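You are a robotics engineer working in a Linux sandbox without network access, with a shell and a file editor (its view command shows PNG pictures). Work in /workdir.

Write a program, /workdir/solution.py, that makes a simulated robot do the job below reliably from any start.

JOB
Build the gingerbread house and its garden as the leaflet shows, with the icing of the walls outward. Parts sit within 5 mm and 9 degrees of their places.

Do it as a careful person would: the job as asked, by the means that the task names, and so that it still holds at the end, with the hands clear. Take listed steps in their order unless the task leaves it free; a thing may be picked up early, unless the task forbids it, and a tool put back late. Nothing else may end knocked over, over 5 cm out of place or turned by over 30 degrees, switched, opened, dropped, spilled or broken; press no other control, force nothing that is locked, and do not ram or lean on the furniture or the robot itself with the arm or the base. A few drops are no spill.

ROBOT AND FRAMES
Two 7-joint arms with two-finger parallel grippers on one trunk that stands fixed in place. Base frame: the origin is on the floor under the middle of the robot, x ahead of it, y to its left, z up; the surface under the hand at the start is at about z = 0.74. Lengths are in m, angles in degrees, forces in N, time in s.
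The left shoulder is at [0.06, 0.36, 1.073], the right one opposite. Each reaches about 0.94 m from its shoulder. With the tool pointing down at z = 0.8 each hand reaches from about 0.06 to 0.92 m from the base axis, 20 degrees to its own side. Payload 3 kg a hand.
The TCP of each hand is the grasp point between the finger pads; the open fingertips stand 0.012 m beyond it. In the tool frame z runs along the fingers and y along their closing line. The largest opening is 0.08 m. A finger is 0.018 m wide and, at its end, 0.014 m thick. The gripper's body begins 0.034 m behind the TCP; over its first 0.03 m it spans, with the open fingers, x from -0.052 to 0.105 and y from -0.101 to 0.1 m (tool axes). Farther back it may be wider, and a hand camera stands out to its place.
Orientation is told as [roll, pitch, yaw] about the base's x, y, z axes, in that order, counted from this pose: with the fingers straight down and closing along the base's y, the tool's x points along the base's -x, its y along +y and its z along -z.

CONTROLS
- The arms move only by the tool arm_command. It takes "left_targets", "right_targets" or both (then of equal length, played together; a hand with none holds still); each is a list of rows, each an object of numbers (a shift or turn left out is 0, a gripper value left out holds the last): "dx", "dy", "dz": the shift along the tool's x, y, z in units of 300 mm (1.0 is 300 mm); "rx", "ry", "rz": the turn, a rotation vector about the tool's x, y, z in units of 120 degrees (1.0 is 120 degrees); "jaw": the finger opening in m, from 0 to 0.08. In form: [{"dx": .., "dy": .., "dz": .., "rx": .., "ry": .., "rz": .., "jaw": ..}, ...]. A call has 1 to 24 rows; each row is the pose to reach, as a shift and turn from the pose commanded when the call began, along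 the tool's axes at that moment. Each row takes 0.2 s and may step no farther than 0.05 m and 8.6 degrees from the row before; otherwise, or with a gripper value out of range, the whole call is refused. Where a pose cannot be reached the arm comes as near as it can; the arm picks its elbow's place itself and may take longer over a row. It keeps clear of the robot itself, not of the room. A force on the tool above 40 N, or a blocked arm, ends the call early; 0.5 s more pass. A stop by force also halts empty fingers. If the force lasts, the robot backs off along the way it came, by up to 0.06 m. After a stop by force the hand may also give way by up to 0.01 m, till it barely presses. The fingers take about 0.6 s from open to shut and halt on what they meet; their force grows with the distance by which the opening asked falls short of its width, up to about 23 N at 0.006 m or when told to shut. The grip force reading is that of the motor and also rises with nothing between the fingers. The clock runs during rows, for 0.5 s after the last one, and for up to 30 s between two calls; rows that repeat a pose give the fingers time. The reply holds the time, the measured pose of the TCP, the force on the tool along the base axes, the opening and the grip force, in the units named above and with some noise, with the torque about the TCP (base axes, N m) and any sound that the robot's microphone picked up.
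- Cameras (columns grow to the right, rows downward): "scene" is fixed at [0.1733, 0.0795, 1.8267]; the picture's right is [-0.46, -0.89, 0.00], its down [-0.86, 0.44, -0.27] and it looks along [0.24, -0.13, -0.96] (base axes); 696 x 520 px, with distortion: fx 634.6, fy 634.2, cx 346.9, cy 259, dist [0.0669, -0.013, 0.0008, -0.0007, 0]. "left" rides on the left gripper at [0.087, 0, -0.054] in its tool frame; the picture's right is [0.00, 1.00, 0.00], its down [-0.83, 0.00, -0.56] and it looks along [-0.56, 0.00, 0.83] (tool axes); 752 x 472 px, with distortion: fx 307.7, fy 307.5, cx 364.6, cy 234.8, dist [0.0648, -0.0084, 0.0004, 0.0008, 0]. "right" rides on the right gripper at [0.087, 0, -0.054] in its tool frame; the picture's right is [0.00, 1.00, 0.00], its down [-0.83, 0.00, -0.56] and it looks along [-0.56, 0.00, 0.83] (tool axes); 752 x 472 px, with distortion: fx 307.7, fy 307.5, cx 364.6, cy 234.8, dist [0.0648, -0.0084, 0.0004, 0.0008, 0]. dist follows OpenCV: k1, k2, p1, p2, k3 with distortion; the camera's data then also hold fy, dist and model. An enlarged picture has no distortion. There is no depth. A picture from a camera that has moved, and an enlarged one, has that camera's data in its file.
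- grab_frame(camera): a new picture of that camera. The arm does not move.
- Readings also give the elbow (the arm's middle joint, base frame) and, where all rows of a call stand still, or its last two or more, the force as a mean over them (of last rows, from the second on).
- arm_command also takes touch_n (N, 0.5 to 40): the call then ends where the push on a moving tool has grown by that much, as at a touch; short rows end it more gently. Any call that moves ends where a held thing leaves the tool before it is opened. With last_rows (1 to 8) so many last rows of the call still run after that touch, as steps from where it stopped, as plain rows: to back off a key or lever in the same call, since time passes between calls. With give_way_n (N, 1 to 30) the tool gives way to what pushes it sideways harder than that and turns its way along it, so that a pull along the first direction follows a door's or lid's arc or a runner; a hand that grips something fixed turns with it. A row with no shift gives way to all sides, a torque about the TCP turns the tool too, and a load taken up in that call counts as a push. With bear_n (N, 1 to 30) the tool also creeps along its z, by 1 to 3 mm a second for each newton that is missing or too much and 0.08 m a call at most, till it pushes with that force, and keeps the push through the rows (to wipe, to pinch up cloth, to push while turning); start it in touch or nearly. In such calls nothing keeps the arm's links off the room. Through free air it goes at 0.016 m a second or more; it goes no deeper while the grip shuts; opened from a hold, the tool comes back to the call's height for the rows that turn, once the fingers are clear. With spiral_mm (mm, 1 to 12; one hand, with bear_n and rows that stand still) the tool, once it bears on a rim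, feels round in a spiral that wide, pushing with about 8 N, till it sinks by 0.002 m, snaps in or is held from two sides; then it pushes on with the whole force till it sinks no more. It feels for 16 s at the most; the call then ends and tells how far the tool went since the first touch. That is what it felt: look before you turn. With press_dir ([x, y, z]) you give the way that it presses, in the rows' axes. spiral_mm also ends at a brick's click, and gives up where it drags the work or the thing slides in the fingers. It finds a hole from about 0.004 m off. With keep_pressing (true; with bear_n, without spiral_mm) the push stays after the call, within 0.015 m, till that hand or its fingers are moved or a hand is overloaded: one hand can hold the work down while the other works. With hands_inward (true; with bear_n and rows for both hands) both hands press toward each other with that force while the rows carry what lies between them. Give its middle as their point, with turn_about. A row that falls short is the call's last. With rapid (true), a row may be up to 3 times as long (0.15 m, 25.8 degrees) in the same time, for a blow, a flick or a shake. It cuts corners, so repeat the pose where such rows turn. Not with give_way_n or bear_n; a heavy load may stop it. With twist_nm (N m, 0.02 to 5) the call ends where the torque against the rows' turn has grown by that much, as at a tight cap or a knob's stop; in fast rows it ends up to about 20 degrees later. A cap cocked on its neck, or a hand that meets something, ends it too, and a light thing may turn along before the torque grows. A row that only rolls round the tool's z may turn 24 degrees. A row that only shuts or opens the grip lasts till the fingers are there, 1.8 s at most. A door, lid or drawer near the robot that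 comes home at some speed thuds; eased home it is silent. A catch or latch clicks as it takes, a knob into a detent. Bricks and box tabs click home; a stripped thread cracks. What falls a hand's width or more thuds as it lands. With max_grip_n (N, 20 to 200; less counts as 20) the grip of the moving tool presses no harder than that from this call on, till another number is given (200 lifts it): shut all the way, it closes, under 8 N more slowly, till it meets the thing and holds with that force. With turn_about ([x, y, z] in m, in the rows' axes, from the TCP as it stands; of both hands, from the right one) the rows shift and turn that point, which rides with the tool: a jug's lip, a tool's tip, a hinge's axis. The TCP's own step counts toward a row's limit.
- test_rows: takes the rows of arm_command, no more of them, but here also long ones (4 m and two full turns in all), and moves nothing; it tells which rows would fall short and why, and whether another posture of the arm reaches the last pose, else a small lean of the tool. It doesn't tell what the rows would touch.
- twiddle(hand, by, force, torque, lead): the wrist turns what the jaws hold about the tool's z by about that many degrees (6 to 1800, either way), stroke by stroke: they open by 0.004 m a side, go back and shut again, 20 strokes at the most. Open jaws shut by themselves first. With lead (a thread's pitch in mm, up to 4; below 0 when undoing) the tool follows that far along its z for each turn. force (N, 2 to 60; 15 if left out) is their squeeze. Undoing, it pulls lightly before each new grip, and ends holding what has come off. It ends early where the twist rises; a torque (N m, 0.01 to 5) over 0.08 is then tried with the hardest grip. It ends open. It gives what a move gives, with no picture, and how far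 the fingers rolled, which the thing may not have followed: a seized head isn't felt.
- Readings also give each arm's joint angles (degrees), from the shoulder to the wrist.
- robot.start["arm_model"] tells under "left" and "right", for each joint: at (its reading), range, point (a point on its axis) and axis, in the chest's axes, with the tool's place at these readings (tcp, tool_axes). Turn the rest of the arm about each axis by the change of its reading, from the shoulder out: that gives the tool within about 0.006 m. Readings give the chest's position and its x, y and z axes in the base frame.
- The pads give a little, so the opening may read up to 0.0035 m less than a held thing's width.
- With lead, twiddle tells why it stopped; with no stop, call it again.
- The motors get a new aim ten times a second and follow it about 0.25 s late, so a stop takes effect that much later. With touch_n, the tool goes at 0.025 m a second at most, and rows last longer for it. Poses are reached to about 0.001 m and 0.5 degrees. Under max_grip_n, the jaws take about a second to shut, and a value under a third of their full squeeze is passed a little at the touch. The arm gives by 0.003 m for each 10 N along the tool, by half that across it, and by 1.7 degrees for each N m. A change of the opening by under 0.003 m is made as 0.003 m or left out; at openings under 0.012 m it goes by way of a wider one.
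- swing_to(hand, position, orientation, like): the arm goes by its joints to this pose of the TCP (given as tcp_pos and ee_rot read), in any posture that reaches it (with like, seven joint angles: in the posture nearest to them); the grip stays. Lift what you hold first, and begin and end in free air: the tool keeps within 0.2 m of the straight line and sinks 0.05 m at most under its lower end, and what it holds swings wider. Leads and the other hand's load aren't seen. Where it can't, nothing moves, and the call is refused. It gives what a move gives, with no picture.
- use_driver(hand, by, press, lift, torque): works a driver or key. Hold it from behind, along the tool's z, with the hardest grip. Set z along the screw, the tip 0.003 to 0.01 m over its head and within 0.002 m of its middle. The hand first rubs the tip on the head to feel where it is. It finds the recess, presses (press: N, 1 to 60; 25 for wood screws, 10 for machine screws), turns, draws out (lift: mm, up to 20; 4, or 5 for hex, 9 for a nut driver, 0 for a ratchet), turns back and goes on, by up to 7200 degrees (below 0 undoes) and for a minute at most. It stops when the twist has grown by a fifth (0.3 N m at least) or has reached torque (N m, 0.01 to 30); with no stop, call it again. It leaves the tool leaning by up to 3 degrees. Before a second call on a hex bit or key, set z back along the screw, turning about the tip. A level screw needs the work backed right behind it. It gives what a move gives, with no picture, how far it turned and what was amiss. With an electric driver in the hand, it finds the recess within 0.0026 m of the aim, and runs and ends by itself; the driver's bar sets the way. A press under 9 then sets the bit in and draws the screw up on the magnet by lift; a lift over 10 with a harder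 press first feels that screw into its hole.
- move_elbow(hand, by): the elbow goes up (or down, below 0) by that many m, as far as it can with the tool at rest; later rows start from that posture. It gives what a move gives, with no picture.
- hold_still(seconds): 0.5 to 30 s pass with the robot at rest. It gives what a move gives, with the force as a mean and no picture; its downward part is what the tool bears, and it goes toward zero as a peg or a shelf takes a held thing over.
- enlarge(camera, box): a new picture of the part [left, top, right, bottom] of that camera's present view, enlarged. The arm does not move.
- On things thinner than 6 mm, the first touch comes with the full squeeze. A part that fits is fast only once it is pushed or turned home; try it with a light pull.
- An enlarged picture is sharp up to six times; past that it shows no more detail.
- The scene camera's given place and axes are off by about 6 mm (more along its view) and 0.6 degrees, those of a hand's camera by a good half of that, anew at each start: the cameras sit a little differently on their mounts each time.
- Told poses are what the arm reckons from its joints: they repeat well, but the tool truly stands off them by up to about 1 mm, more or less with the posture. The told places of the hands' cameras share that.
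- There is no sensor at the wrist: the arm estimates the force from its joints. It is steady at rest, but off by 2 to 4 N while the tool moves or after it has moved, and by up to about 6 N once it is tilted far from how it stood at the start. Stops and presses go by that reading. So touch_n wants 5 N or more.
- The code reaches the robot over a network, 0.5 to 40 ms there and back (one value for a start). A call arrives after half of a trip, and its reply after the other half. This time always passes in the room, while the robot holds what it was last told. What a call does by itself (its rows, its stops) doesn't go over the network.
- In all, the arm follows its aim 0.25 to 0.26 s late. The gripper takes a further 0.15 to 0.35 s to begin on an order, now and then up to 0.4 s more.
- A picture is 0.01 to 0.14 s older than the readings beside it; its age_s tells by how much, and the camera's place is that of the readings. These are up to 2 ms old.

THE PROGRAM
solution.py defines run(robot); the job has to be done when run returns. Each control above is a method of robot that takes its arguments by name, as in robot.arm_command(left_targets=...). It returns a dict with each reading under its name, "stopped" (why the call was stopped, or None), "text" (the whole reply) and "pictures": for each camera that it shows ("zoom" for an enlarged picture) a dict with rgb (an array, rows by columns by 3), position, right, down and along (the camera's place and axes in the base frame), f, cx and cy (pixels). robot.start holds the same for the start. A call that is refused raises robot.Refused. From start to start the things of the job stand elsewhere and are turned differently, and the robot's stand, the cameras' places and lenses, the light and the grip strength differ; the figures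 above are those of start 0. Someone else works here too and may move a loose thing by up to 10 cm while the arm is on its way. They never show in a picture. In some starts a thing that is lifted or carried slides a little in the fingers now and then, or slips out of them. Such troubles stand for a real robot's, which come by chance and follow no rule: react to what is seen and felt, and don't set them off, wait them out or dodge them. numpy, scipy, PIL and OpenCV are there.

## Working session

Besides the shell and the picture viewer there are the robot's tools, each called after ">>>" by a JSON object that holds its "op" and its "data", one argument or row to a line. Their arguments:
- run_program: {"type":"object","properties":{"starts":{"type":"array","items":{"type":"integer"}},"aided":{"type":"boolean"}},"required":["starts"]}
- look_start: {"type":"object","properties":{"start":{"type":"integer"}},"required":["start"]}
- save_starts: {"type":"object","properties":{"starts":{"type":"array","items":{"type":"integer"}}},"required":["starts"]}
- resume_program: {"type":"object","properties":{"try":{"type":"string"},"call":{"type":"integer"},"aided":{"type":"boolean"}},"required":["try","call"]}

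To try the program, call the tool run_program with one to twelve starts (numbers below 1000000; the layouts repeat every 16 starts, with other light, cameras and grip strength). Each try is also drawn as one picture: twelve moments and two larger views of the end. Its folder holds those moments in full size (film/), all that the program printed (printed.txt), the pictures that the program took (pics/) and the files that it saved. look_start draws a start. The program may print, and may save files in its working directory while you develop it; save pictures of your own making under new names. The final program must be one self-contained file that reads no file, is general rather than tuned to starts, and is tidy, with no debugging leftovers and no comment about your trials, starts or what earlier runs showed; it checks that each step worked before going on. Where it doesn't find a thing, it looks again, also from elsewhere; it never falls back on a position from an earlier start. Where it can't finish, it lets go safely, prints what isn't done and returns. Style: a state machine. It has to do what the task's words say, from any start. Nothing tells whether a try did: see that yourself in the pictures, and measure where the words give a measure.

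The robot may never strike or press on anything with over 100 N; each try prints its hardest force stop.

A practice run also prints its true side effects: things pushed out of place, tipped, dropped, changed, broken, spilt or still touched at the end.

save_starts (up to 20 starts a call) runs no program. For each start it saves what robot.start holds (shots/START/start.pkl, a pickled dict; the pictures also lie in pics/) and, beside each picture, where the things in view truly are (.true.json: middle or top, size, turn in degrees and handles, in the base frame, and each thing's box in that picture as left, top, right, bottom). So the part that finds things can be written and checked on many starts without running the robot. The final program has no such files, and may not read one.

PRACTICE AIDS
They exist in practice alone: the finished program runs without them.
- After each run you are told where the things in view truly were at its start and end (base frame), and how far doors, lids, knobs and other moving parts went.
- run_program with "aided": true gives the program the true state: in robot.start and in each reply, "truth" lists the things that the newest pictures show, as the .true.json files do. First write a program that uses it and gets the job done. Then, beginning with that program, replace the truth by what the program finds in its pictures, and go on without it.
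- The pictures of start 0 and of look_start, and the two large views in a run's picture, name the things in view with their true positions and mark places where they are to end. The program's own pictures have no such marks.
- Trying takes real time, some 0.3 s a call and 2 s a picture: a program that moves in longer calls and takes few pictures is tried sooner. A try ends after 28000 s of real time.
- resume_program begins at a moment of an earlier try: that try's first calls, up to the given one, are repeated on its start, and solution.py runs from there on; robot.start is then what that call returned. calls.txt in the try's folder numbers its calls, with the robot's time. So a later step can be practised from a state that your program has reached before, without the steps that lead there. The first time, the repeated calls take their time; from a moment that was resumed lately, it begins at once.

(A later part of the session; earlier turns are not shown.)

View /workdir/pics/a.png

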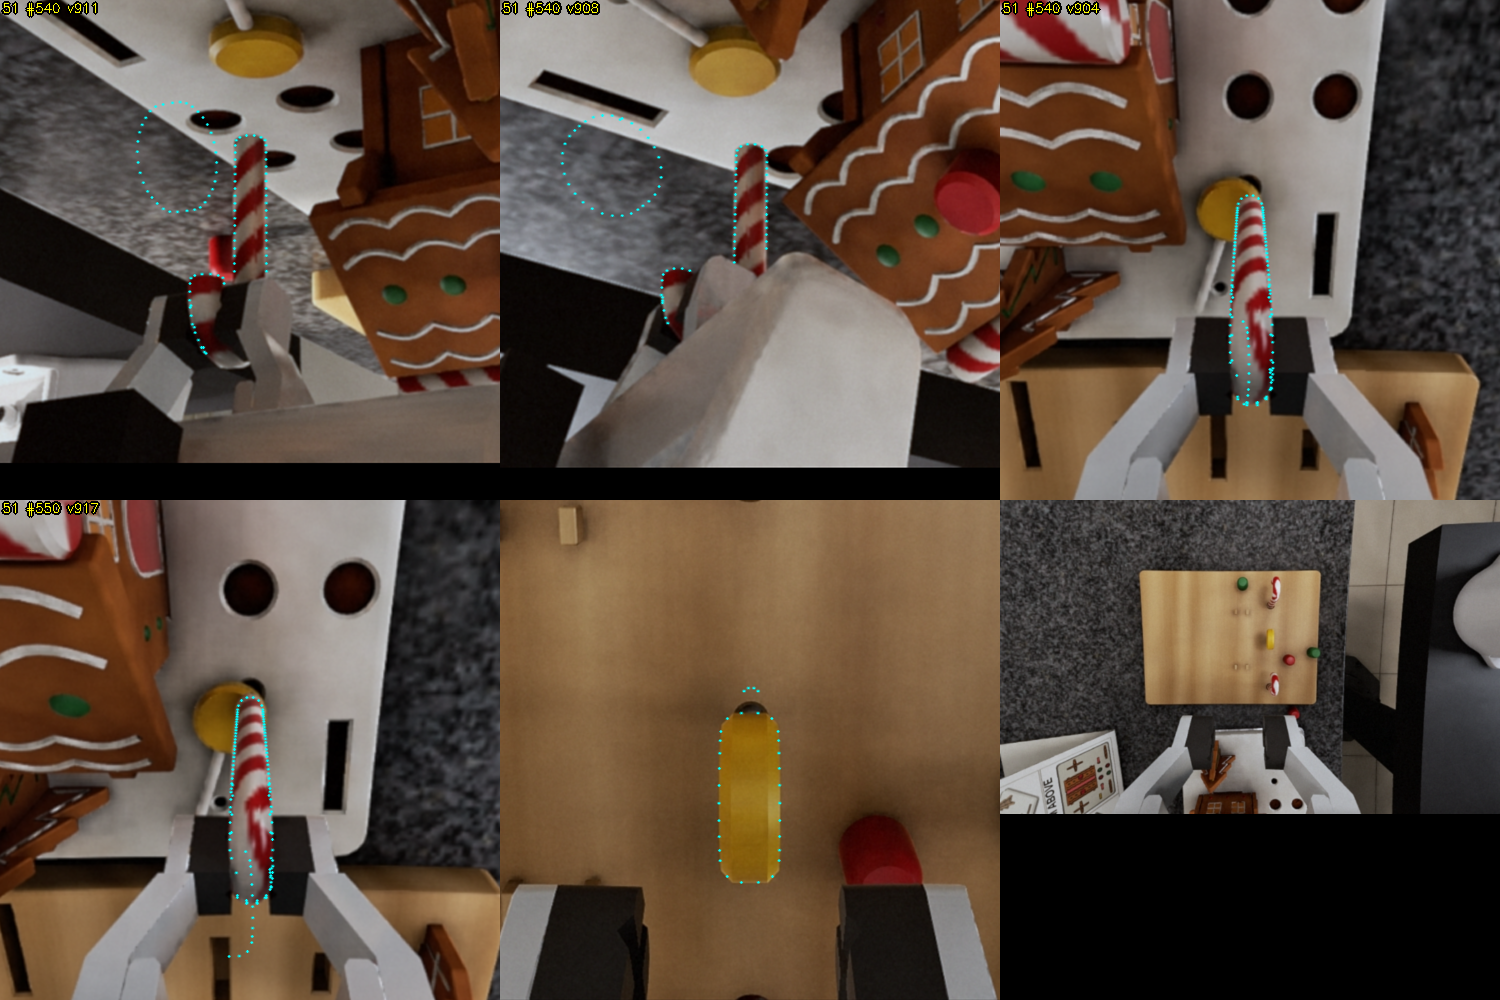

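```bash
cd /workdir; wc -l dev/src/*.py; cat dev/src/10_geometry.py dev/src/20_shapes.py
```

```text
    92 dev/src/10_geometry.py
   188 dev/src/20_shapes.py
   306 dev/src/30_vision.py
    83 dev/src/35_search.py
   160 dev/src/40_parts.py
   207 dev/src/50_arm.py
   285 dev/src/60_plan.py
   350 dev/src/65_world.py
   389 dev/src/70_job.py
  2060 total
"""Builds the gingerbread house and its garden.

The job is a state machine (class Job): survey the table, then for each part of the leaflet
find it, plan a grip, pick it, carry it, seat it and verify it.  Things are found by fitting
their shapes to the pictures of the hand cameras, which are calibrated on the holes of the base.

Lengths are in mm and angles in degrees; a pose is a 4x4 matrix in the robot's base frame.
"""
import itertools
from collections import namedtuple
from enum import Enum
from functools import cached_property

import cv2
import numpy as np
from scipy import ndimage
from scipy.optimize import least_squares
from scipy.spatial import ConvexHull
from scipy.spatial.transform import Rotation


# ------------------------------------------------------------------------------------- geometry

def frame(place=(0, 0, 0), rx=0.0, ry=0.0, rz=0.0):
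    """The pose at a place, turned about x, y and z in that order."""
    pose = np.eye(4)
    pose[:3, :3] = Rotation.from_euler("xyz", [rx, ry, rz], degrees=True).as_matrix()
    pose[:3, 3] = place
    return pose


def twist(vector):
    """The pose (or poses) of a shift and a rotation vector."""
    vector = np.asarray(vector, float)
    pose = np.zeros(vector.shape[:-1] + (4, 4))
    pose[..., :3, :3] = Rotation.from_rotvec(vector[..., 3:], degrees=True).as_matrix()
    pose[..., :3, 3] = vector[..., :3]
    pose[..., 3, 3] = 1
    return pose


def offset(origin, pose):
    """The shift and the rotation vector that lead from origin to pose, in the axes of origin."""
    step = inverse(origin) @ pose
    return np.r_[step[:3, 3], Rotation.from_matrix(step[:3, :3]).as_rotvec(degrees=True)]


def inverse(pose):
    return np.linalg.inv(pose)


def moved(pose, points):
    """The points, given in the frame of a pose (or of several), in the frame outside it."""
    points = np.asarray(points, float)
    if pose.ndim == 2:
        return points @ pose[:3, :3].T + pose[:3, 3]
    return points @ pose[:, :3, :3].transpose(0, 2, 1) + pose[:, None, :3, 3]


def shifted(pose, shift):
    pose = pose.copy()
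    pose[..., :3, 3] += shift
    return pose


def raised(pose, height):
    return shifted(pose, (0, 0, height))


def norm(vectors):
    return np.linalg.norm(vectors, axis=-1)


def unit(vectors):
    return vectors / (norm(vectors)[..., None] + 1e-12)


def angle(a, b):
    return np.degrees(np.arccos(np.clip((unit(np.asarray(a, float)) * unit(np.asarray(b, float))).sum(-1), -1, 1)))


def heading(vector):
    return np.degrees(np.arctan2(vector[1], vector[0]))


def ramp(value, zero, one):
    return np.clip((value - zero) / (one - zero), 0, 1)


UP = np.array([0.0, 0.0, 1.0])
DOWN = frame(ry=180)
HALF_TURN = frame(rz=180)


# --------------------------------------------------------------------------------------- shapes

GINGER, WOOD, RED, GREEN, YELLOW, WHITE, DARK = (1 << bit for bit in range(7))
STRIPED = RED | WHITE

Rim = namedtuple("Rim", "point tangent outward faces colour")


class Shape:
    """A solid made of convex pieces, each a cloud of corners with a colour, and of dark holes in its top.

    It looks the same after each of spins equal turns about its z.
    """

    def __init__(self, pieces, holes=(), spins=1, spacing=2.5, rim_above=-np.inf):
        self.pieces = [np.asarray(corners, float) for corners, _ in pieces]
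        self.colours = np.array([colour for _, colour in pieces])
        self.corners = np.vstack(self.pieces)
        self.centre = (self.corners.min(0) + self.corners.max(0)) / 2
        self.radius = norm(self.corners - self.centre).max()
        self.holes = holes
        self.spins = np.array([frame(rz=360 * k / spins) for k in range(spins)])
        self.hulls = [ConvexHull(corners) for corners in self.pieces]
        self.planes = [np.unique(hull.equations.round(5), axis=0) for hull in self.hulls]
        samples = [sample for hull, colour in zip(self.hulls, self.colours)
                   for sample in self._edges(hull, colour, spacing) if sample[0][2] > rim_above]
        samples += [sample for hole in holes for sample in self._hole(hole)]
        self.rim = Rim(*(np.array(column) for column in zip(*samples)))
        self.core, self.core_colour = self._core()

    @staticmethod
    def _edges(hull, colour, spacing):
        for face, (corners, neighbours) in enumerate(zip(hull.simplices, hull.neighbors)):
            for opposite, other in enumerate(neighbours):
                normals = hull.equations[[face, other], :3]
                if other > face and normals[0] @ normals[1] < 0.9999:
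                    a, b = hull.points[np.delete(corners, opposite)]
                    for point in along(a, b, spacing):
                        yield point, unit(b - a), normals.sum(0), normals, colour

    @staticmethod
    def _hole(outline):
        for a, b in zip(outline, np.roll(outline, -1, 0)):
            outward = np.cross(unit(b - a), UP)
            for point in along(a, b, 3.0):
                yield point, unit(b - a), outward, (UP - 1.5 * outward, -UP), DARK

    def _core(self):
        """Points spread through the solid, with their colours."""
        random = np.random.default_rng(0)
        share = np.array([hull.area for hull in self.hulls])
        points, colours = [], []
        for corners, planes, colour, count in zip(self.pieces, self.planes, self.colours, 80 * share / share.sum()):
            cloud = random.uniform(corners.min(0), corners.max(0), (2000, 3))
            cloud = cloud[(cloud @ planes[:, :3].T + planes[:, 3]).max(1) < -1.0]
            gap = norm(cloud - cloud.mean(0))
            for _ in range(max(int(count), 6)):
                points.append(cloud[np.argmax(gap)])
                colours.append(colour)
                gap = np.minimum(gap, norm(cloud - points[-1]))
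        return np.array(points), np.array(colours)

    @cached_property
    def skin(self):
        """The corners, and points along the edges and over the faces."""
        faces = [along(start, end, 5.0) for hull in self.hulls for a, b, c in hull.points[hull.simplices]
                 for start, end in zip(np.linspace(a, b, 24), np.linspace(a, c, 24))]
        return np.vstack([thinned(self.corners, 2.0), thinned(self.rim.point, 3.5), thinned(np.vstack(faces), 8.0)])


class Body:
    """A shape at a pose."""

    def __init__(self, shape, pose=None):
        self.shape, self.pose = shape, pose

    @property
    def centre(self):
        return moved(self.pose, self.shape.centre)


def difference(shape, pose, other):
    """How far the shape's middle is shifted between two poses, and the least angle by which it is turned."""
    shift = norm(moved(pose, shape.centre) - moved(other, shape.centre))
    if len(shape.spins) > 2:
        turn = angle(pose[:3, 2], other[:3, 2])
        return shift, min(turn, 180 - turn) if shape is STICK else turn
    return shift, min(norm(offset(pose @ spin, other)[3:]) for spin in shape.spins)


def along(a, b, spacing):
    count = max(1, int(round(norm(b - a) / spacing)))
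    return a + (np.arange(count)[:, None] + 0.5) / count * (b - a)


def thinned(points, spacing):
    return points[np.unique(np.round(points / spacing), axis=0, return_index=True)[1]]


def box(xs, ys, zs):
    return np.array(list(itertools.product(xs, ys, zs)), float)


def turned(profile, sides=20):
    """The corners of a solid of revolution about z, from (radius, height) pairs."""
    turns = np.arange(sides) * 2 * np.pi / sides
    return np.array([(r * np.cos(a), r * np.sin(a), z) for r, z in profile for a in turns])


def rod(a, b, radius):
    axis = unit(np.subtract(b, a))
    side = unit(np.cross(axis, (0.0, 1.0, 0.0)))
    ring = turned([(radius, 0)], 12) @ np.array([side, np.cross(axis, side), axis])
    return np.vstack([ring + a, ring + b])


def slab(half_x, half_y, radius, bottom, top=0.0):
    ring = turned([(radius, bottom), (radius, top)], 16) @ frame(rz=11.25)[:3, :3]
    return ring + np.sign(ring) * (half_x - radius, half_y - radius, 0)


def biscuit(middles, sides=(), tab=None):
    """A plate in the xz plane, from the right halves of its middle pieces and from its pieces on the right."""
    outlines = [[(sign * x, z) for x, z in half for sign in (1, -1)] for half in middles]
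    outlines += [[(sign * x, z) for x, z in side] for side in sides for sign in (1, -1)]
    pieces = [[(x, y, z) for x, z in outline for y in (-4, 4)] for outline in outlines]
    if tab:
        pieces.append(np.vstack([box((-tab, tab), (-4, 4), (0, -11)), box((3 - tab, tab - 3), (-1.5, 1.5), (-14,))]))
    return Shape([(corners, GINGER) for corners in pieces], spins=2)


def slot(x, y, half_x, half_y):
    return np.array([(x + i * half_x, y + j * half_y, -1.3) for i, j in ((1, 1), (-1, 1), (-1, -1), (1, -1))])


def bore(x, y, radius):
    return turned([(radius, -1.3)], 16 if radius > 4 else 10) + (x, y, 0)


def cane():
    bend = [(12 - 12 * np.cos(a), 0, 46 + 12 * np.sin(a)) for a in np.linspace(0, np.pi, 7)]
    spine = np.array([(0, 0, -14)] + bend + [(24, 0, 39.5)], float)
    return Shape([(rod(a - unit(b - a) * (a[2] > 0), b, 4.9), STRIPED) for a, b in zip(spine, spine[1:])])


GABLE = biscuit([[(46, 0), (46, 63.3), (2.2, 94)]],
                [[(46, 38), (58.5, 45.5), (56, 56.3), (46, 63.3)],
                 [(58.5, 45.5), (66.5, 57.5), (61, 61.5), (56, 56.3)]], tab=30)
WALL = biscuit([[(41, 0), (41, 60)]], tab=24)
FENCE = biscuit([[(38, 0), (38, 24)]], [[(x - 9.5, 24), (x + 9.5, 24), (x, 32)] for x in (9.5, 28.5)], tab=22)
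LOWER_TREE = biscuit([[(31, 0), (31, 2), (17, 22)], [(25.5, 22), (20, 31)]],
                     [[(4.6, 31), (20, 31), (12, 44), (4.6, 44)], [(4.6, 44), (19.5, 44), (7.3, 64), (4.6, 64)]], tab=14)
UPPER_TREE = biscuit([[(20, 31), (12, 44)], [(19.5, 44), (0.3, 76)]],
                     [[(4.6, 0), (31, 0), (31, 2), (17, 22), (4.6, 22)], [(4.6, 22), (25.5, 22), (20, 31), (4.6, 31)]])
ROOF = Shape([(turned([(10, 7), (10, 19.5), (8, 22)]), RED), (box((-33, 33), (-62, 62), (0, 7)), GINGER)],
             spins=2)
STICK = Shape([(turned([(7, -60), (7, 60)]), STRIPED)], spins=24)
CANE = cane()
LOLLIPOP = Shape([(moved(frame(rx=90), turned([(13, -5), (15, -3), (15, 3), (13, 5)], 28)), YELLOW),
                  (turned([(2.3, -60), (2.3, -14)], 10), WHITE)], spins=2)
GUMDROP_PROFILE = [(8.5, 0), (9, 1), (8.6, 14), (7.8, 17.5), (6.2, 20)]
RED_GUMDROP = Shape([(turned(GUMDROP_PROFILE), RED)], spins=24)
GREEN_GUMDROP = Shape([(turned(GUMDROP_PROFILE), GREEN)], spins=24)

BASE_HOLES = ([slot(0, y, 30.5, 4.25) for y in (-16, 76)] + [bore(-116, -38, 2.8)]
              + [hole for side in (-1, 1) for hole in (
                  slot(42 * side, 30, 4.25, 24.5), slot(108 * side, 44, 14.5, 4.25), slot(98 * side, -90, 22.5, 4.25),
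                  bore(21 * side, -52, 9.7), bore(21 * side, -90, 9.7), bore(62 * side, -52, 5.1))])
BASE_HEIGHT, TRAY_HEIGHT = 20.0, 18.0
BASE = Shape([(slab(146.8, 106.8, 15, -BASE_HEIGHT), WHITE), (slab(150, 110, 15, -BASE_HEIGHT, -15), WHITE)],
             BASE_HOLES, spacing=8, rim_above=-0.1)
RACK = Shape([(slab(110, 145, 8, -TRAY_HEIGHT), WOOD)], spacing=6)
BOARD = Shape([(slab(110, 145, 8, -TRAY_HEIGHT), WOOD)]
              + [(box((x - 4, x + 4), (y - 2.5, y + 2.5), (0, 8)), 0) for x in (-45, 45) for y in (-27.5, -8.5)],
              spacing=6)
LEAFLET = Shape([([(x, y, z) for x in (-230, 230) for y, z in ((0, 0), (120, 275), (150, 275), (260, 0))], WHITE)],
                spacing=50)
NEIGHBOURS = Shape([(box((-700, -160), (-250, 400), (-TRAY_HEIGHT, 60)), 0)], spacing=200)

FINGER = Shape([(box((-9, 9), (0, 14.5), (-7, 12)), DARK),
                (np.vstack([box((-9, 9), (2, 15), (-7,)), box((-10.5, 10.5), (2, 26), (-25, -34))]), WHITE)])
PALM = Shape([(np.vstack([box((-19, 19), (-101, 101), (-34,)), box((-31, 31), (-101, 101), (-100, -110))]), WHITE),
              (box((-52, -20), (-16, 16), (-46, -82)), DARK),
              ([(x, y, -h) for x, h in ((76, 62), (97, 49), (111, 69), (91, 83)) for y in (-14, 14)], DARK),
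              ([(x, y, -h) for x, h in ((25, 88), (25, 102), (80, 66), (90, 80)) for y in (-10, 10)], DARK),
              (turned([(46, -105), (46, -160)], 12), WHITE)], spacing=4)
```

```bash
cd /workdir; cat dev/src/30_vision.py dev/src/35_search.py
```

```text
# --------------------------------------------------------------------------------------- vision

def likeness(rgb, white=None):
    """How much each pixel looks like each of the seven colours, from 0 to 1.

    Unless it is told how bright white is, white is judged against the rest of its row.
    """
    hue, sat, val = np.moveaxis(cv2.cvtColor(rgb / np.float32(255), cv2.COLOR_RGB2HSV), -1, 0)
    dull = 0.33 if white else np.clip(0.75 * sat.max(-1, keepdims=True), 0.33, 0.45)
    white = white or np.maximum(rgb.min(-1).max(-1, keepdims=True), 110)
    hue = (hue + 60) % 360 - 60
    lit = ramp(val, 0.04, 0.1)
    pale = rgb.min(-1) / white
    past_red = ramp(hue - np.minimum(5 + 14 * val, 12), -2.5, 2.5)
    past_ginger = ramp(hue - 15 * sat - 12 * val, 7.5, 13)
    past_wood = ramp(hue + 30 * sat, 56, 62) * ramp(hue, 33, 38)
    past_yellow = ramp(hue, 65, 85)
    return np.stack([past_red * (1 - past_ginger) * ramp(sat, 0.3, 0.5) * lit,
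                     past_ginger * (1 - past_wood) * ramp(sat, 0.2, 0.32) * ramp(val, 0.08, 0.2),
                     (1 - past_red) * ramp(hue, -25, -15) * ramp(sat, 0.22, 0.42) * ramp(val, 0.08, 0.18),
                     past_yellow * ramp(hue, 185, 165) * ramp(sat, 0.15, 0.3) * lit,
                     past_wood * (1 - past_yellow) * ramp(sat, 0.25, 0.4) * ramp(val, 0.15, 0.25),
                     ramp(pale, 0.42, 0.68) * ramp(sat, dull, dull - 0.13),
                     ramp(pale, 0.62, 0.36)], -1).astype(np.float32)


def channels(colour):
    """The seven flags of a colour, or of each of several."""
    return (np.asarray(colour)[..., None] >> np.arange(7) & 1).astype(np.float32)


def cast(origin, rays, bodies):
    """For each ray: how far it gets, which of the bodies it meets (-1 for none) and the colour there."""
    reach, which, colour = np.full(len(rays), np.inf), np.full(len(rays), -1), np.zeros(len(rays), int)
    for index, body in enumerate(bodies):
        near = np.flatnonzero(norm(np.cross(rays, body.centre - origin)) < body.shape.radius)
        if not near.size:
            continue
        start, ways = moved(inverse(body.pose), origin), rays[near] @ body.pose[:3, :3]
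        for planes, paint in zip(body.shape.planes, body.shape.colours):
            enter, leave = crossing(planes, start, ways)
            hit = (enter < leave) & (enter > 10) & (enter < reach[near])
            reach[near[hit]], which[near[hit]], colour[near[hit]] = enter[hit], index, paint
    return reach, which, colour


def crossing(planes, starts, ways):
    """Where lines enter and leave a convex piece."""
    slope = ways @ planes[:, :3].T + 1e-9
    reach = -(starts @ planes[:, :3].T + planes[:, 3]) / slope
    return np.where(slope < 0, reach, -np.inf).max(-1), np.where(slope > 0, reach, np.inf).min(-1)


Edges = namedtuple("Edges", "point seen normal pixel expected")


class Camera:
    """A camera at a pose, with the lens told in one of its pictures and the hands that may stand in its view."""

    def __init__(self, picture, pose, hands):
        self.pose, self.hands = pose, hands
        self.focus = np.array([picture["f"], picture.get("fy", picture["f"])])
        self.middle = np.array([picture["cx"], picture["cy"]]) - 0.5
        self.lens = np.array(picture.get("dist", np.zeros(5)))[:4]
        self.size = np.array(picture["rgb"].shape[1::-1])

    @property
    def origin(self):
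        return self.pose[:3, 3]

    def project(self, points):
        """The pixels of points, and whether they lie in the picture."""
        local = moved(inverse(self.pose), points).astype(np.float32)
        depth = np.maximum(local[..., 2], 1)
        x, y = np.clip(local[..., 0] / depth, -1.6, 1.6), np.clip(local[..., 1] / depth, -1.6, 1.6)
        k1, k2, p1, p2 = self.lens.astype(np.float32)
        rr = x * x + y * y
        swell = 1 + rr * (k1 + k2 * rr)
        u = (x * swell + 2 * p1 * x * y + p2 * (rr + 2 * x * x)) * self.focus[0] + self.middle[0]
        v = (y * swell + 2 * p2 * x * y + p1 * (rr + 2 * y * y)) * self.focus[1] + self.middle[1]
        inside = (u > 0) & (v > 0) & (u < self.size[0] - 1) & (v < self.size[1] - 1) & (local[..., 2] > 10)
        return np.stack([u, v], -1).astype(np.float32), inside

    def sees(self, points, scene, margin=2.0):
        """Whether each point lies in the picture with nothing before it."""
        reach = cast(self.origin, unit(points - self.origin), scene + self.hands)[0]
        return self.project(points)[1] & (reach > norm(points - self.origin) - margin)

    def outline(self, body, scene):
        """The samples of the body's rim that stand out against what lies behind them."""
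        rim, turn = body.shape.rim, body.pose[:3, :3]
        facing = np.einsum("sfk,sk->sf", rim.faces, moved(inverse(body.pose), self.origin) - rim.point) > 0
        index = np.flatnonzero(facing[:, 0] != facing[:, 1])
        points, tangents = moved(body.pose, rim.point[index]), rim.tangent[index] @ turn.T
        normals = unit(np.cross(tangents, points - self.origin))
        normals *= np.sign((normals * (rim.outward[index] @ turn.T)).sum(1))[:, None]
        depth = norm(points - self.origin)
        aside = np.maximum(0.8, 1.5 * depth / self.focus[0])[:, None] * normals
        reach, which, behind = (values.reshape(2, -1) for values in cast(
            self.origin, unit(np.vstack([points - aside, points + aside]) - self.origin), [body] + scene + self.hands))
        colour = rim.colour[index] & ~behind[1]
        good = ((which[0] == 0) & (reach[1] > depth - 4) & (colour > 0) & self.project(points)[1]
                & (np.abs((tangents * unit(points - self.origin)).sum(1)) < 0.94))
        return index[good], points[good], tangents[good], normals[good], colour[good]

    def information(self, body, scene, point):
        """What a picture would tell about the body's shift and turn at a point, as the inverse of a covariance."""
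        index, points, _, normals, colour = self.outline(body, scene)
        slopes = np.c_[normals, np.radians(np.cross(points - point, normals))]
        weight = np.where(colour == body.shape.rim.colour[index], 1, 0.4) * min(0.3, 20 / max(len(index), 1))
        return slopes.T * weight @ slopes / 0.5 ** 2


class View(Camera):
    """A camera with its picture."""

    def __init__(self, picture, pose, hands, gain):
        super().__init__(picture, pose, hands)
        self.rgb = cv2.GaussianBlur(picture["rgb"].astype(np.float32), (0, 0), 0.6) * np.float32(gain)
        self.maps = {}

    def sample(self, image, points):
        """The image at a two-dimensional array of points, and whether each lies in it."""
        pixels, inside = self.project(points)
        return cv2.remap(image, pixels, None, cv2.INTER_LINEAR), inside

    def tint(self, points):
        """The colour cast at points that should be white."""
        rgb, inside = self.sample(self.rgb, points[None])
        white = np.median(rgb[inside], 0)
        return white / white.mean()

    def cover(self, bodies, colour=-1):
        """The pixels that the bodies, or their pieces of one colour, take up."""
        mask = np.zeros(self.rgb.shape[:2], np.uint8)
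        for body in bodies:
            for corners in itertools.compress(body.shape.pieces, body.shape.colours & colour):
                pixels, inside = self.project(moved(body.pose, np.linspace(corners, corners.mean(0), 3).reshape(-1, 3)))
                if inside.any():
                    cv2.fillConvexPoly(mask, cv2.convexHull(np.int32(pixels + 0.5)), 1)
        return cv2.dilate(mask, np.ones((5, 5))) > 0

    def map(self, colour):
        """A picture of 1 where the colour is, -1 where it is not and 0 where the robot hides the view."""
        if colour not in self.maps:
            ours = np.minimum(likeness(self.rgb, 200.0) @ channels(colour), 1)
            self.maps[colour] = np.float32((2 * ours - 1) * ~self.cover(self.hands))
        return self.maps[colour]

    def edges(self, body, scene, reach):
        """Looks across the body's outline, as far as reach, for the steps where its colour ends."""
        index, points, tangents, normals, colour = self.outline(body, scene)
        if len(index) < 4:
            return None
        pixel = np.median(norm(points - self.origin)) / self.focus[0]
        step = max(0.7 * pixel, reach / 12)
        across = np.arange(-int(reach / step) - 6, int(reach / step) + 7) * step
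        rgb, inside = self.sample(self.rgb, points[:, None] + across[:, None] * normals[:, None])
        ours = np.minimum((likeness(rgb) * channels(colour)[:, None]).sum(-1), 1)
        ours = ndimage.grey_closing(ours, size=(1, int(3 / step) | 1))
        drop = ndimage.correlate1d(ours, np.array([1, 1, 1, 0, -1, -1, -1]) / 3)[:, 5:-5]
        rows = np.arange(len(index))[:, None]
        best = np.argmax(drop * (1 - 0.35 * (across[5:-5] / (reach + step)) ** 2), 1)[:, None]
        window = rgb[rows, best + np.arange(11)]
        change = unit(window[:, 1:4].mean(1) - window[:, 7:10].mean(1))
        slope = np.einsum("stk,sk->st", window[:, :-2] - window[:, 2:], change)
        peak = 2 + np.argmax(slope[:, 2:7], 1)[:, None]
        before, at, after = slope[rows, peak + (-1, 0, 1)].T
        fine = np.clip(0.5 * (before - after) / np.minimum(before - 2 * at + after, -1e-3), -1, 1)
        shift = across[(best + peak + 1)[:, 0]] + fine * step
        found = (drop[rows, best][:, 0] > 0.3) & inside[rows, best + 5][:, 0]
        seen = (points + shift[:, None] * normals)[found]
        expected = np.where(colour == body.shape.rim.colour[index], 1, 0.5).sum()
        return Edges(body.shape.rim.point[index[found]], seen, unit(np.cross(tangents[found], seen - self.origin)),
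                     pixel, expected)

    def fill(self, body, scene):
        """The share of the body's visible area that has its colour, and the share of the body that is visible."""
        points = moved(body.pose, body.shape.core)
        _, which, colour = cast(self.origin, unit(points - self.origin), [body] + scene + self.hands)
        rgb, inside = self.sample(self.rgb, points[None])
        shown = inside[0] & (which == 0)
        ours = np.minimum((likeness(rgb, 170.0)[0] * channels(colour)).sum(-1), 1)
        return ours[shown].sum() / max(shown.sum(), 1), shown.mean()


Fit = namedtuple("Fit", "pose quality last covariance")
FREE = (10, 10, 10, 20, 20, 20)
SLIDING = (10, 10, 0.5, 0.05, 0.05, 5)


def fit(body, views, scene, spread=FREE, reaches=(5, 3, 2, 1.5), axes=None):
    """Moves the body's outline onto the edges in the views.

    spread is how far it may shift along and turn about the given axes (else its own).  The result's quality,
    from 0 to 1, tells how well all views agree with it, and last the same for the last view alone.
    """
    axes = shifted(body.pose, body.centre - body.pose[:3, 3]) if axes is None else axes
    start, count = inverse(axes) @ body.pose, len(views)
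    prior = np.r_[spread, np.repeat([0.7] * (count - 1) + [0.15], 3)] ** -2.0
    state, information = np.zeros(6 + 3 * count), np.diag(prior)

    def as_seen(k):
        return Body(body.shape, axes @ shifted(twist(state[:6]), state[6 + 3 * k:9 + 3 * k]) @ start)

    def misses(k, edges):
        points = moved(as_seen(k).pose, edges.point)
        return points, ((points - edges.seen) * edges.normal).sum(1)

    found = {}
    for reach in reaches:
        found = {k: edges for k, view in enumerate(views) if (edges := view.edges(as_seen(k), scene, reach))}
        for tolerance in np.array([0.6, 0.35, 0.2, 0.2]) * reach:
            information, pull = np.diag(prior), -prior * state
            for k, edges in found.items():
                points, miss = misses(k, edges)
                normals = edges.normal @ axes[:3, :3]
                slopes = np.zeros((len(miss), len(state)))
                slopes[:, :3] = slopes[:, 6 + 3 * k:9 + 3 * k] = normals
                slopes[:, 3:6] = np.radians(np.cross(moved(inverse(axes), points) - state[:3], normals))
                weight = 1 / (1 + (miss / max(tolerance, 0.6 * edges.pixel)) ** 2) ** 1.5
                weight *= min(1, 60 / edges.expected) / (0.15 + 0.4 * edges.pixel) ** 2
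                information += slopes.T * weight @ slopes
                pull -= slopes.T * weight @ miss
            state += np.linalg.solve(information, pull)
    scores = np.zeros((count, 2))
    for k, edges in found.items():
        support = ramp(np.abs(misses(k, edges)[1]) / (0.3 + 0.7 * edges.pixel), 2, 1).sum() / edges.expected
        fill, shown = views[k].fill(as_seen(k), scene)
        scores[k] = min(support, 1) * ramp(fill, 0.1, 0.75), shown
    quality = scores[:, 0] @ scores[:, 1] / max(scores[:, 1].sum(), 0.25)
    return Fit(axes @ twist(state[:6]) @ start, quality, scores[-1, 0], np.linalg.inv(information)[:6, :6])


def fit_either(body, views, scene, tight, loose, margin, axes=None):
    """The fit within the tight spread, unless one within the loose spread is better by the margin."""
    near = fit(body, views, scene, tight, (2.5, 1.5), axes)
    far = fit(body, views, scene, loose, (8, 5, 3, 2, 1.5), axes)
    return far if far.quality > near.quality + margin else near


def plan_view(views, colour, xs, ys, z):
    """What the views show of a colour on a level, as an array over (y, x) from -1 to 1; 0 where none sees it."""
    points = np.stack(np.broadcast_arrays(xs[None, :], ys[:, None], z), -1)
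    values = np.array([view.sample(view.map(colour), points)[0] for view in views])
    return np.float32(values.sum(0) / np.maximum((values != 0).sum(0), 1))


def match_template(views, colour, z, template, area, step, yaws, count=1):
    """The best places and turns, as (score, pose), of a template on a level: a function of x and y to weights."""
    xs, ys = np.arange(*area[0], step), np.arange(*area[1], step)
    top = plan_view(views, colour, xs, ys, z)
    x, y = np.meshgrid(*[np.arange(-int(230 / step), int(230 / step) + 1) * step] * 2)
    best, turn = np.full(top.shape, -1, np.float32), np.zeros(top.shape)
    for yaw in yaws:
        cos, sin = np.cos(np.radians(yaw)), np.sin(np.radians(yaw))
        weights = np.float32(template(cos * x + sin * y, cos * y - sin * x))
        score = cv2.filter2D(top, -1, weights / np.abs(weights).sum(), borderType=cv2.BORDER_CONSTANT)
        turn[score > best] = yaw
        best = np.maximum(best, score)
    peaks = []
    for _ in range(count):
        row, column = np.unravel_index(np.argmax(best), best.shape)
        peaks.append((best[row, column], frame((xs[column], ys[row], z), rz=turn[row, column])))
        best[np.hypot(xs - xs[column], ys[:, None] - ys[row]) < 200] = -1
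    return peaks


def slab_template(shape):
    """Weights for the top of a slab: for its face, against a band round it and against its holes."""
    def weights(x, y):
        beyond = np.maximum(np.abs(x) - shape.corners[:, 0].max(), np.abs(y) - shape.corners[:, 1].max())
        result = np.select([beyond < -20, beyond < 0, beyond < 16], [0.25, 1.0, -1.0])
        for hole in shape.holes:
            (x0, y0, _), (x1, y1, _) = hole.min(0), hole.max(0)
            result[(x > x0) & (x < x1) & (y > y0) & (y < y1)] = -4
        return result
    return weights


def leaflet_template(x, y):
    """Weights for the foot of a leaflet that leans toward +y."""
    return np.select([(np.abs(x) < 205) & (y > 0) & (y < 30), (np.abs(x) < 228) & (y > -22) & (y < 8)], [1.0, -1.0])


def calibrate(shots, base):
    """The errors of the cameras' mounts, the offsets of the arms and the pose of the base.

    Each shot is (arm number, pose of the camera as told, fit of the base in its picture).
    """
    jitter = np.diag([0.35, 0.35, 0.35, 0.06, 0.06, 0.06]) ** 2
    whiten = [np.linalg.cholesky(np.linalg.inv(2 * found.covariance + jitter)).T for _, _, found in shots]
    spread = np.array([4, 4, 5, 0.6, 0.6, 0.6] * 2 + [1.0] * 6 + [50, 50, 1.0, 20])

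    def unpack(x):
        return twist(x[:12].reshape(2, 6)), x[12:18].reshape(2, 3), base @ frame(x[18:21], rz=x[21])

    def errors(x):
        mounts, shifts, pose = unpack(x)
        misses = [weight @ offset(found.pose, told @ inverse(shifted(told @ mounts[arm], shifts[arm])) @ pose)
                  for (arm, told, found), weight in zip(shots, whiten)]
        return np.concatenate(misses + [x / spread])

    return unpack(least_squares(errors, np.zeros(22), loss="soft_l1", f_scale=2.0).x)


def ground(points, slabs, table):
    """The height of the table, or of the slab on it, under each point."""
    height = np.full(points.shape[:-1], table)
    for body in slabs:
        local = moved(inverse(body.pose), points)
        height[(np.abs(local[..., :2]) < body.shape.pieces[0][:, :2].max(0)).all(-1)] = body.pose[2, 3]
    return height


class Search:
    """Looks for a loose thing in views of a scene, by where its colours agree in all of the views."""

    TURNS = twist(np.c_[np.zeros((2500, 3)), Rotation.random(2500, 0).as_rotvec(degrees=True)])

    def __init__(self, shape, views, scene, floor):
        self.shape, self.views, self.scene, self.floor = shape, views, scene, floor
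        self.random = np.random.default_rng(0)
        self.mark = shape.colours[0]
        self.marked = shape.core[shape.core_colour == self.mark]
        self.maps = {colour: [self.unexplained(view, colour) for view in views] for colour in set(shape.colours)}

    def unexplained(self, view, colour):
        """The view's map of a colour with stripes and icing closed, and with 0 where known things have that colour."""
        colour = RED if colour == STRIPED else colour
        image = view.map(colour)
        if self.mark == STRIPED or colour == GINGER:
            width = int(view.focus[0] / (45 if colour == GINGER else 30)) | 1
            image = cv2.morphologyEx(image, cv2.MORPH_CLOSE, cv2.getStructuringElement(cv2.MORPH_ELLIPSE, (width, width)))
        return image * ~view.cover(self.scene, colour)

    def seeds(self, area, count):
        """Points in the area, a pair of corners, where something of the thing's colour seems to be."""
        step, size = 4.0, norm(self.marked - self.marked.mean(0)).max()
        xs, ys, zs = (np.arange(low, high, step) for low, high in zip(*area))
        points = np.stack(np.meshgrid(zs, ys, xs, indexing="ij")[::-1], -1)
        votes = sum(np.maximum(view.sample(image, points.reshape(-1, len(xs), 3))[0], -0.5)
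                    for view, image in zip(self.views, self.maps[self.mark])).reshape(points.shape[:3])
        votes = ndimage.gaussian_filter(np.maximum(votes - 0.8, 0) * (points[..., 2] > self.floor(points[0])),
                                        min(size / 3, 9) / step)
        seeds = []
        while len(seeds) < count and votes.max() > 0.03:
            seeds.append(points.reshape(-1, 3)[np.argmax(votes)])
            votes[norm(points - seeds[-1]) < min(1.3 * size, 30)] = 0
        return seeds

    def agreement(self, poses, weights):
        """For each pose: how well the thing would lie within its colours in the views, and above the ground."""
        total = 0.0
        for colour, images in self.maps.items():
            points = moved(poses, self.shape.core[self.shape.core_colour == colour])
            values = sum(weight * view.sample(image, points)[0]
                         for view, image, weight in zip(self.views, images, weights) if weight) / weights.sum()
            total += (values - 2 * ramp(self.floor(points) - points[..., 2], 0, 8)).mean(1) / len(self.maps)
        return total

    def guesses(self, seed):
        """Some different poses near the seed that agree well with the views, each after its score."""
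        weights = np.array([view.sees(seed + box((-5, 5), (-5, 5), (3,)), self.scene, 8).mean() for view in self.views])
        if np.count_nonzero(weights) < 2:
            return []
        anchor = frame(-self.marked.mean(0))
        poses, starts, guesses = frame(seed) @ self.TURNS, [], []
        for pose in poses[np.argsort(-self.agreement(poses @ anchor, weights))[:200]]:
            if len(starts) < 4 and all(difference(self.shape, pose, other)[1] > 35 for other in starts):
                starts.append(pose)
        for pose in starts:
            spread = np.r_[np.ptp(self.marked, axis=0) / 7 + 1.5, 10, 10, 10]
            for _ in range(8):
                steps = self.random.normal(size=(120, 6)) * spread
                scores = self.agreement(pose @ twist(steps) @ anchor, weights)
                best = np.argsort(-scores)[:15]
                pose, spread = pose @ twist(steps[best].mean(0)), 0.4 * spread + 0.6 * steps[best].std(0)
            guesses.append((scores[best].mean(), pose @ anchor))
        return guesses

    def fits(self, area, count=6):
        """The fits of the shape in the area, the best first."""
        guesses = sorted((guess for seed in self.seeds(area, count) for guess in self.guesses(seed)), key=lambda g: -g[0])
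        fits = [(score, fit(Body(self.shape, pose), self.views, self.scene, reaches=(6, 4, 2.5, 1.5)))
                for score, pose in guesses[:2 * count] if score > max(0.1, guesses[0][0] - 0.45)]
        return [found for _, found in sorted(fits, key=lambda pair: -pair[1].quality - 0.5 * pair[0])]
```

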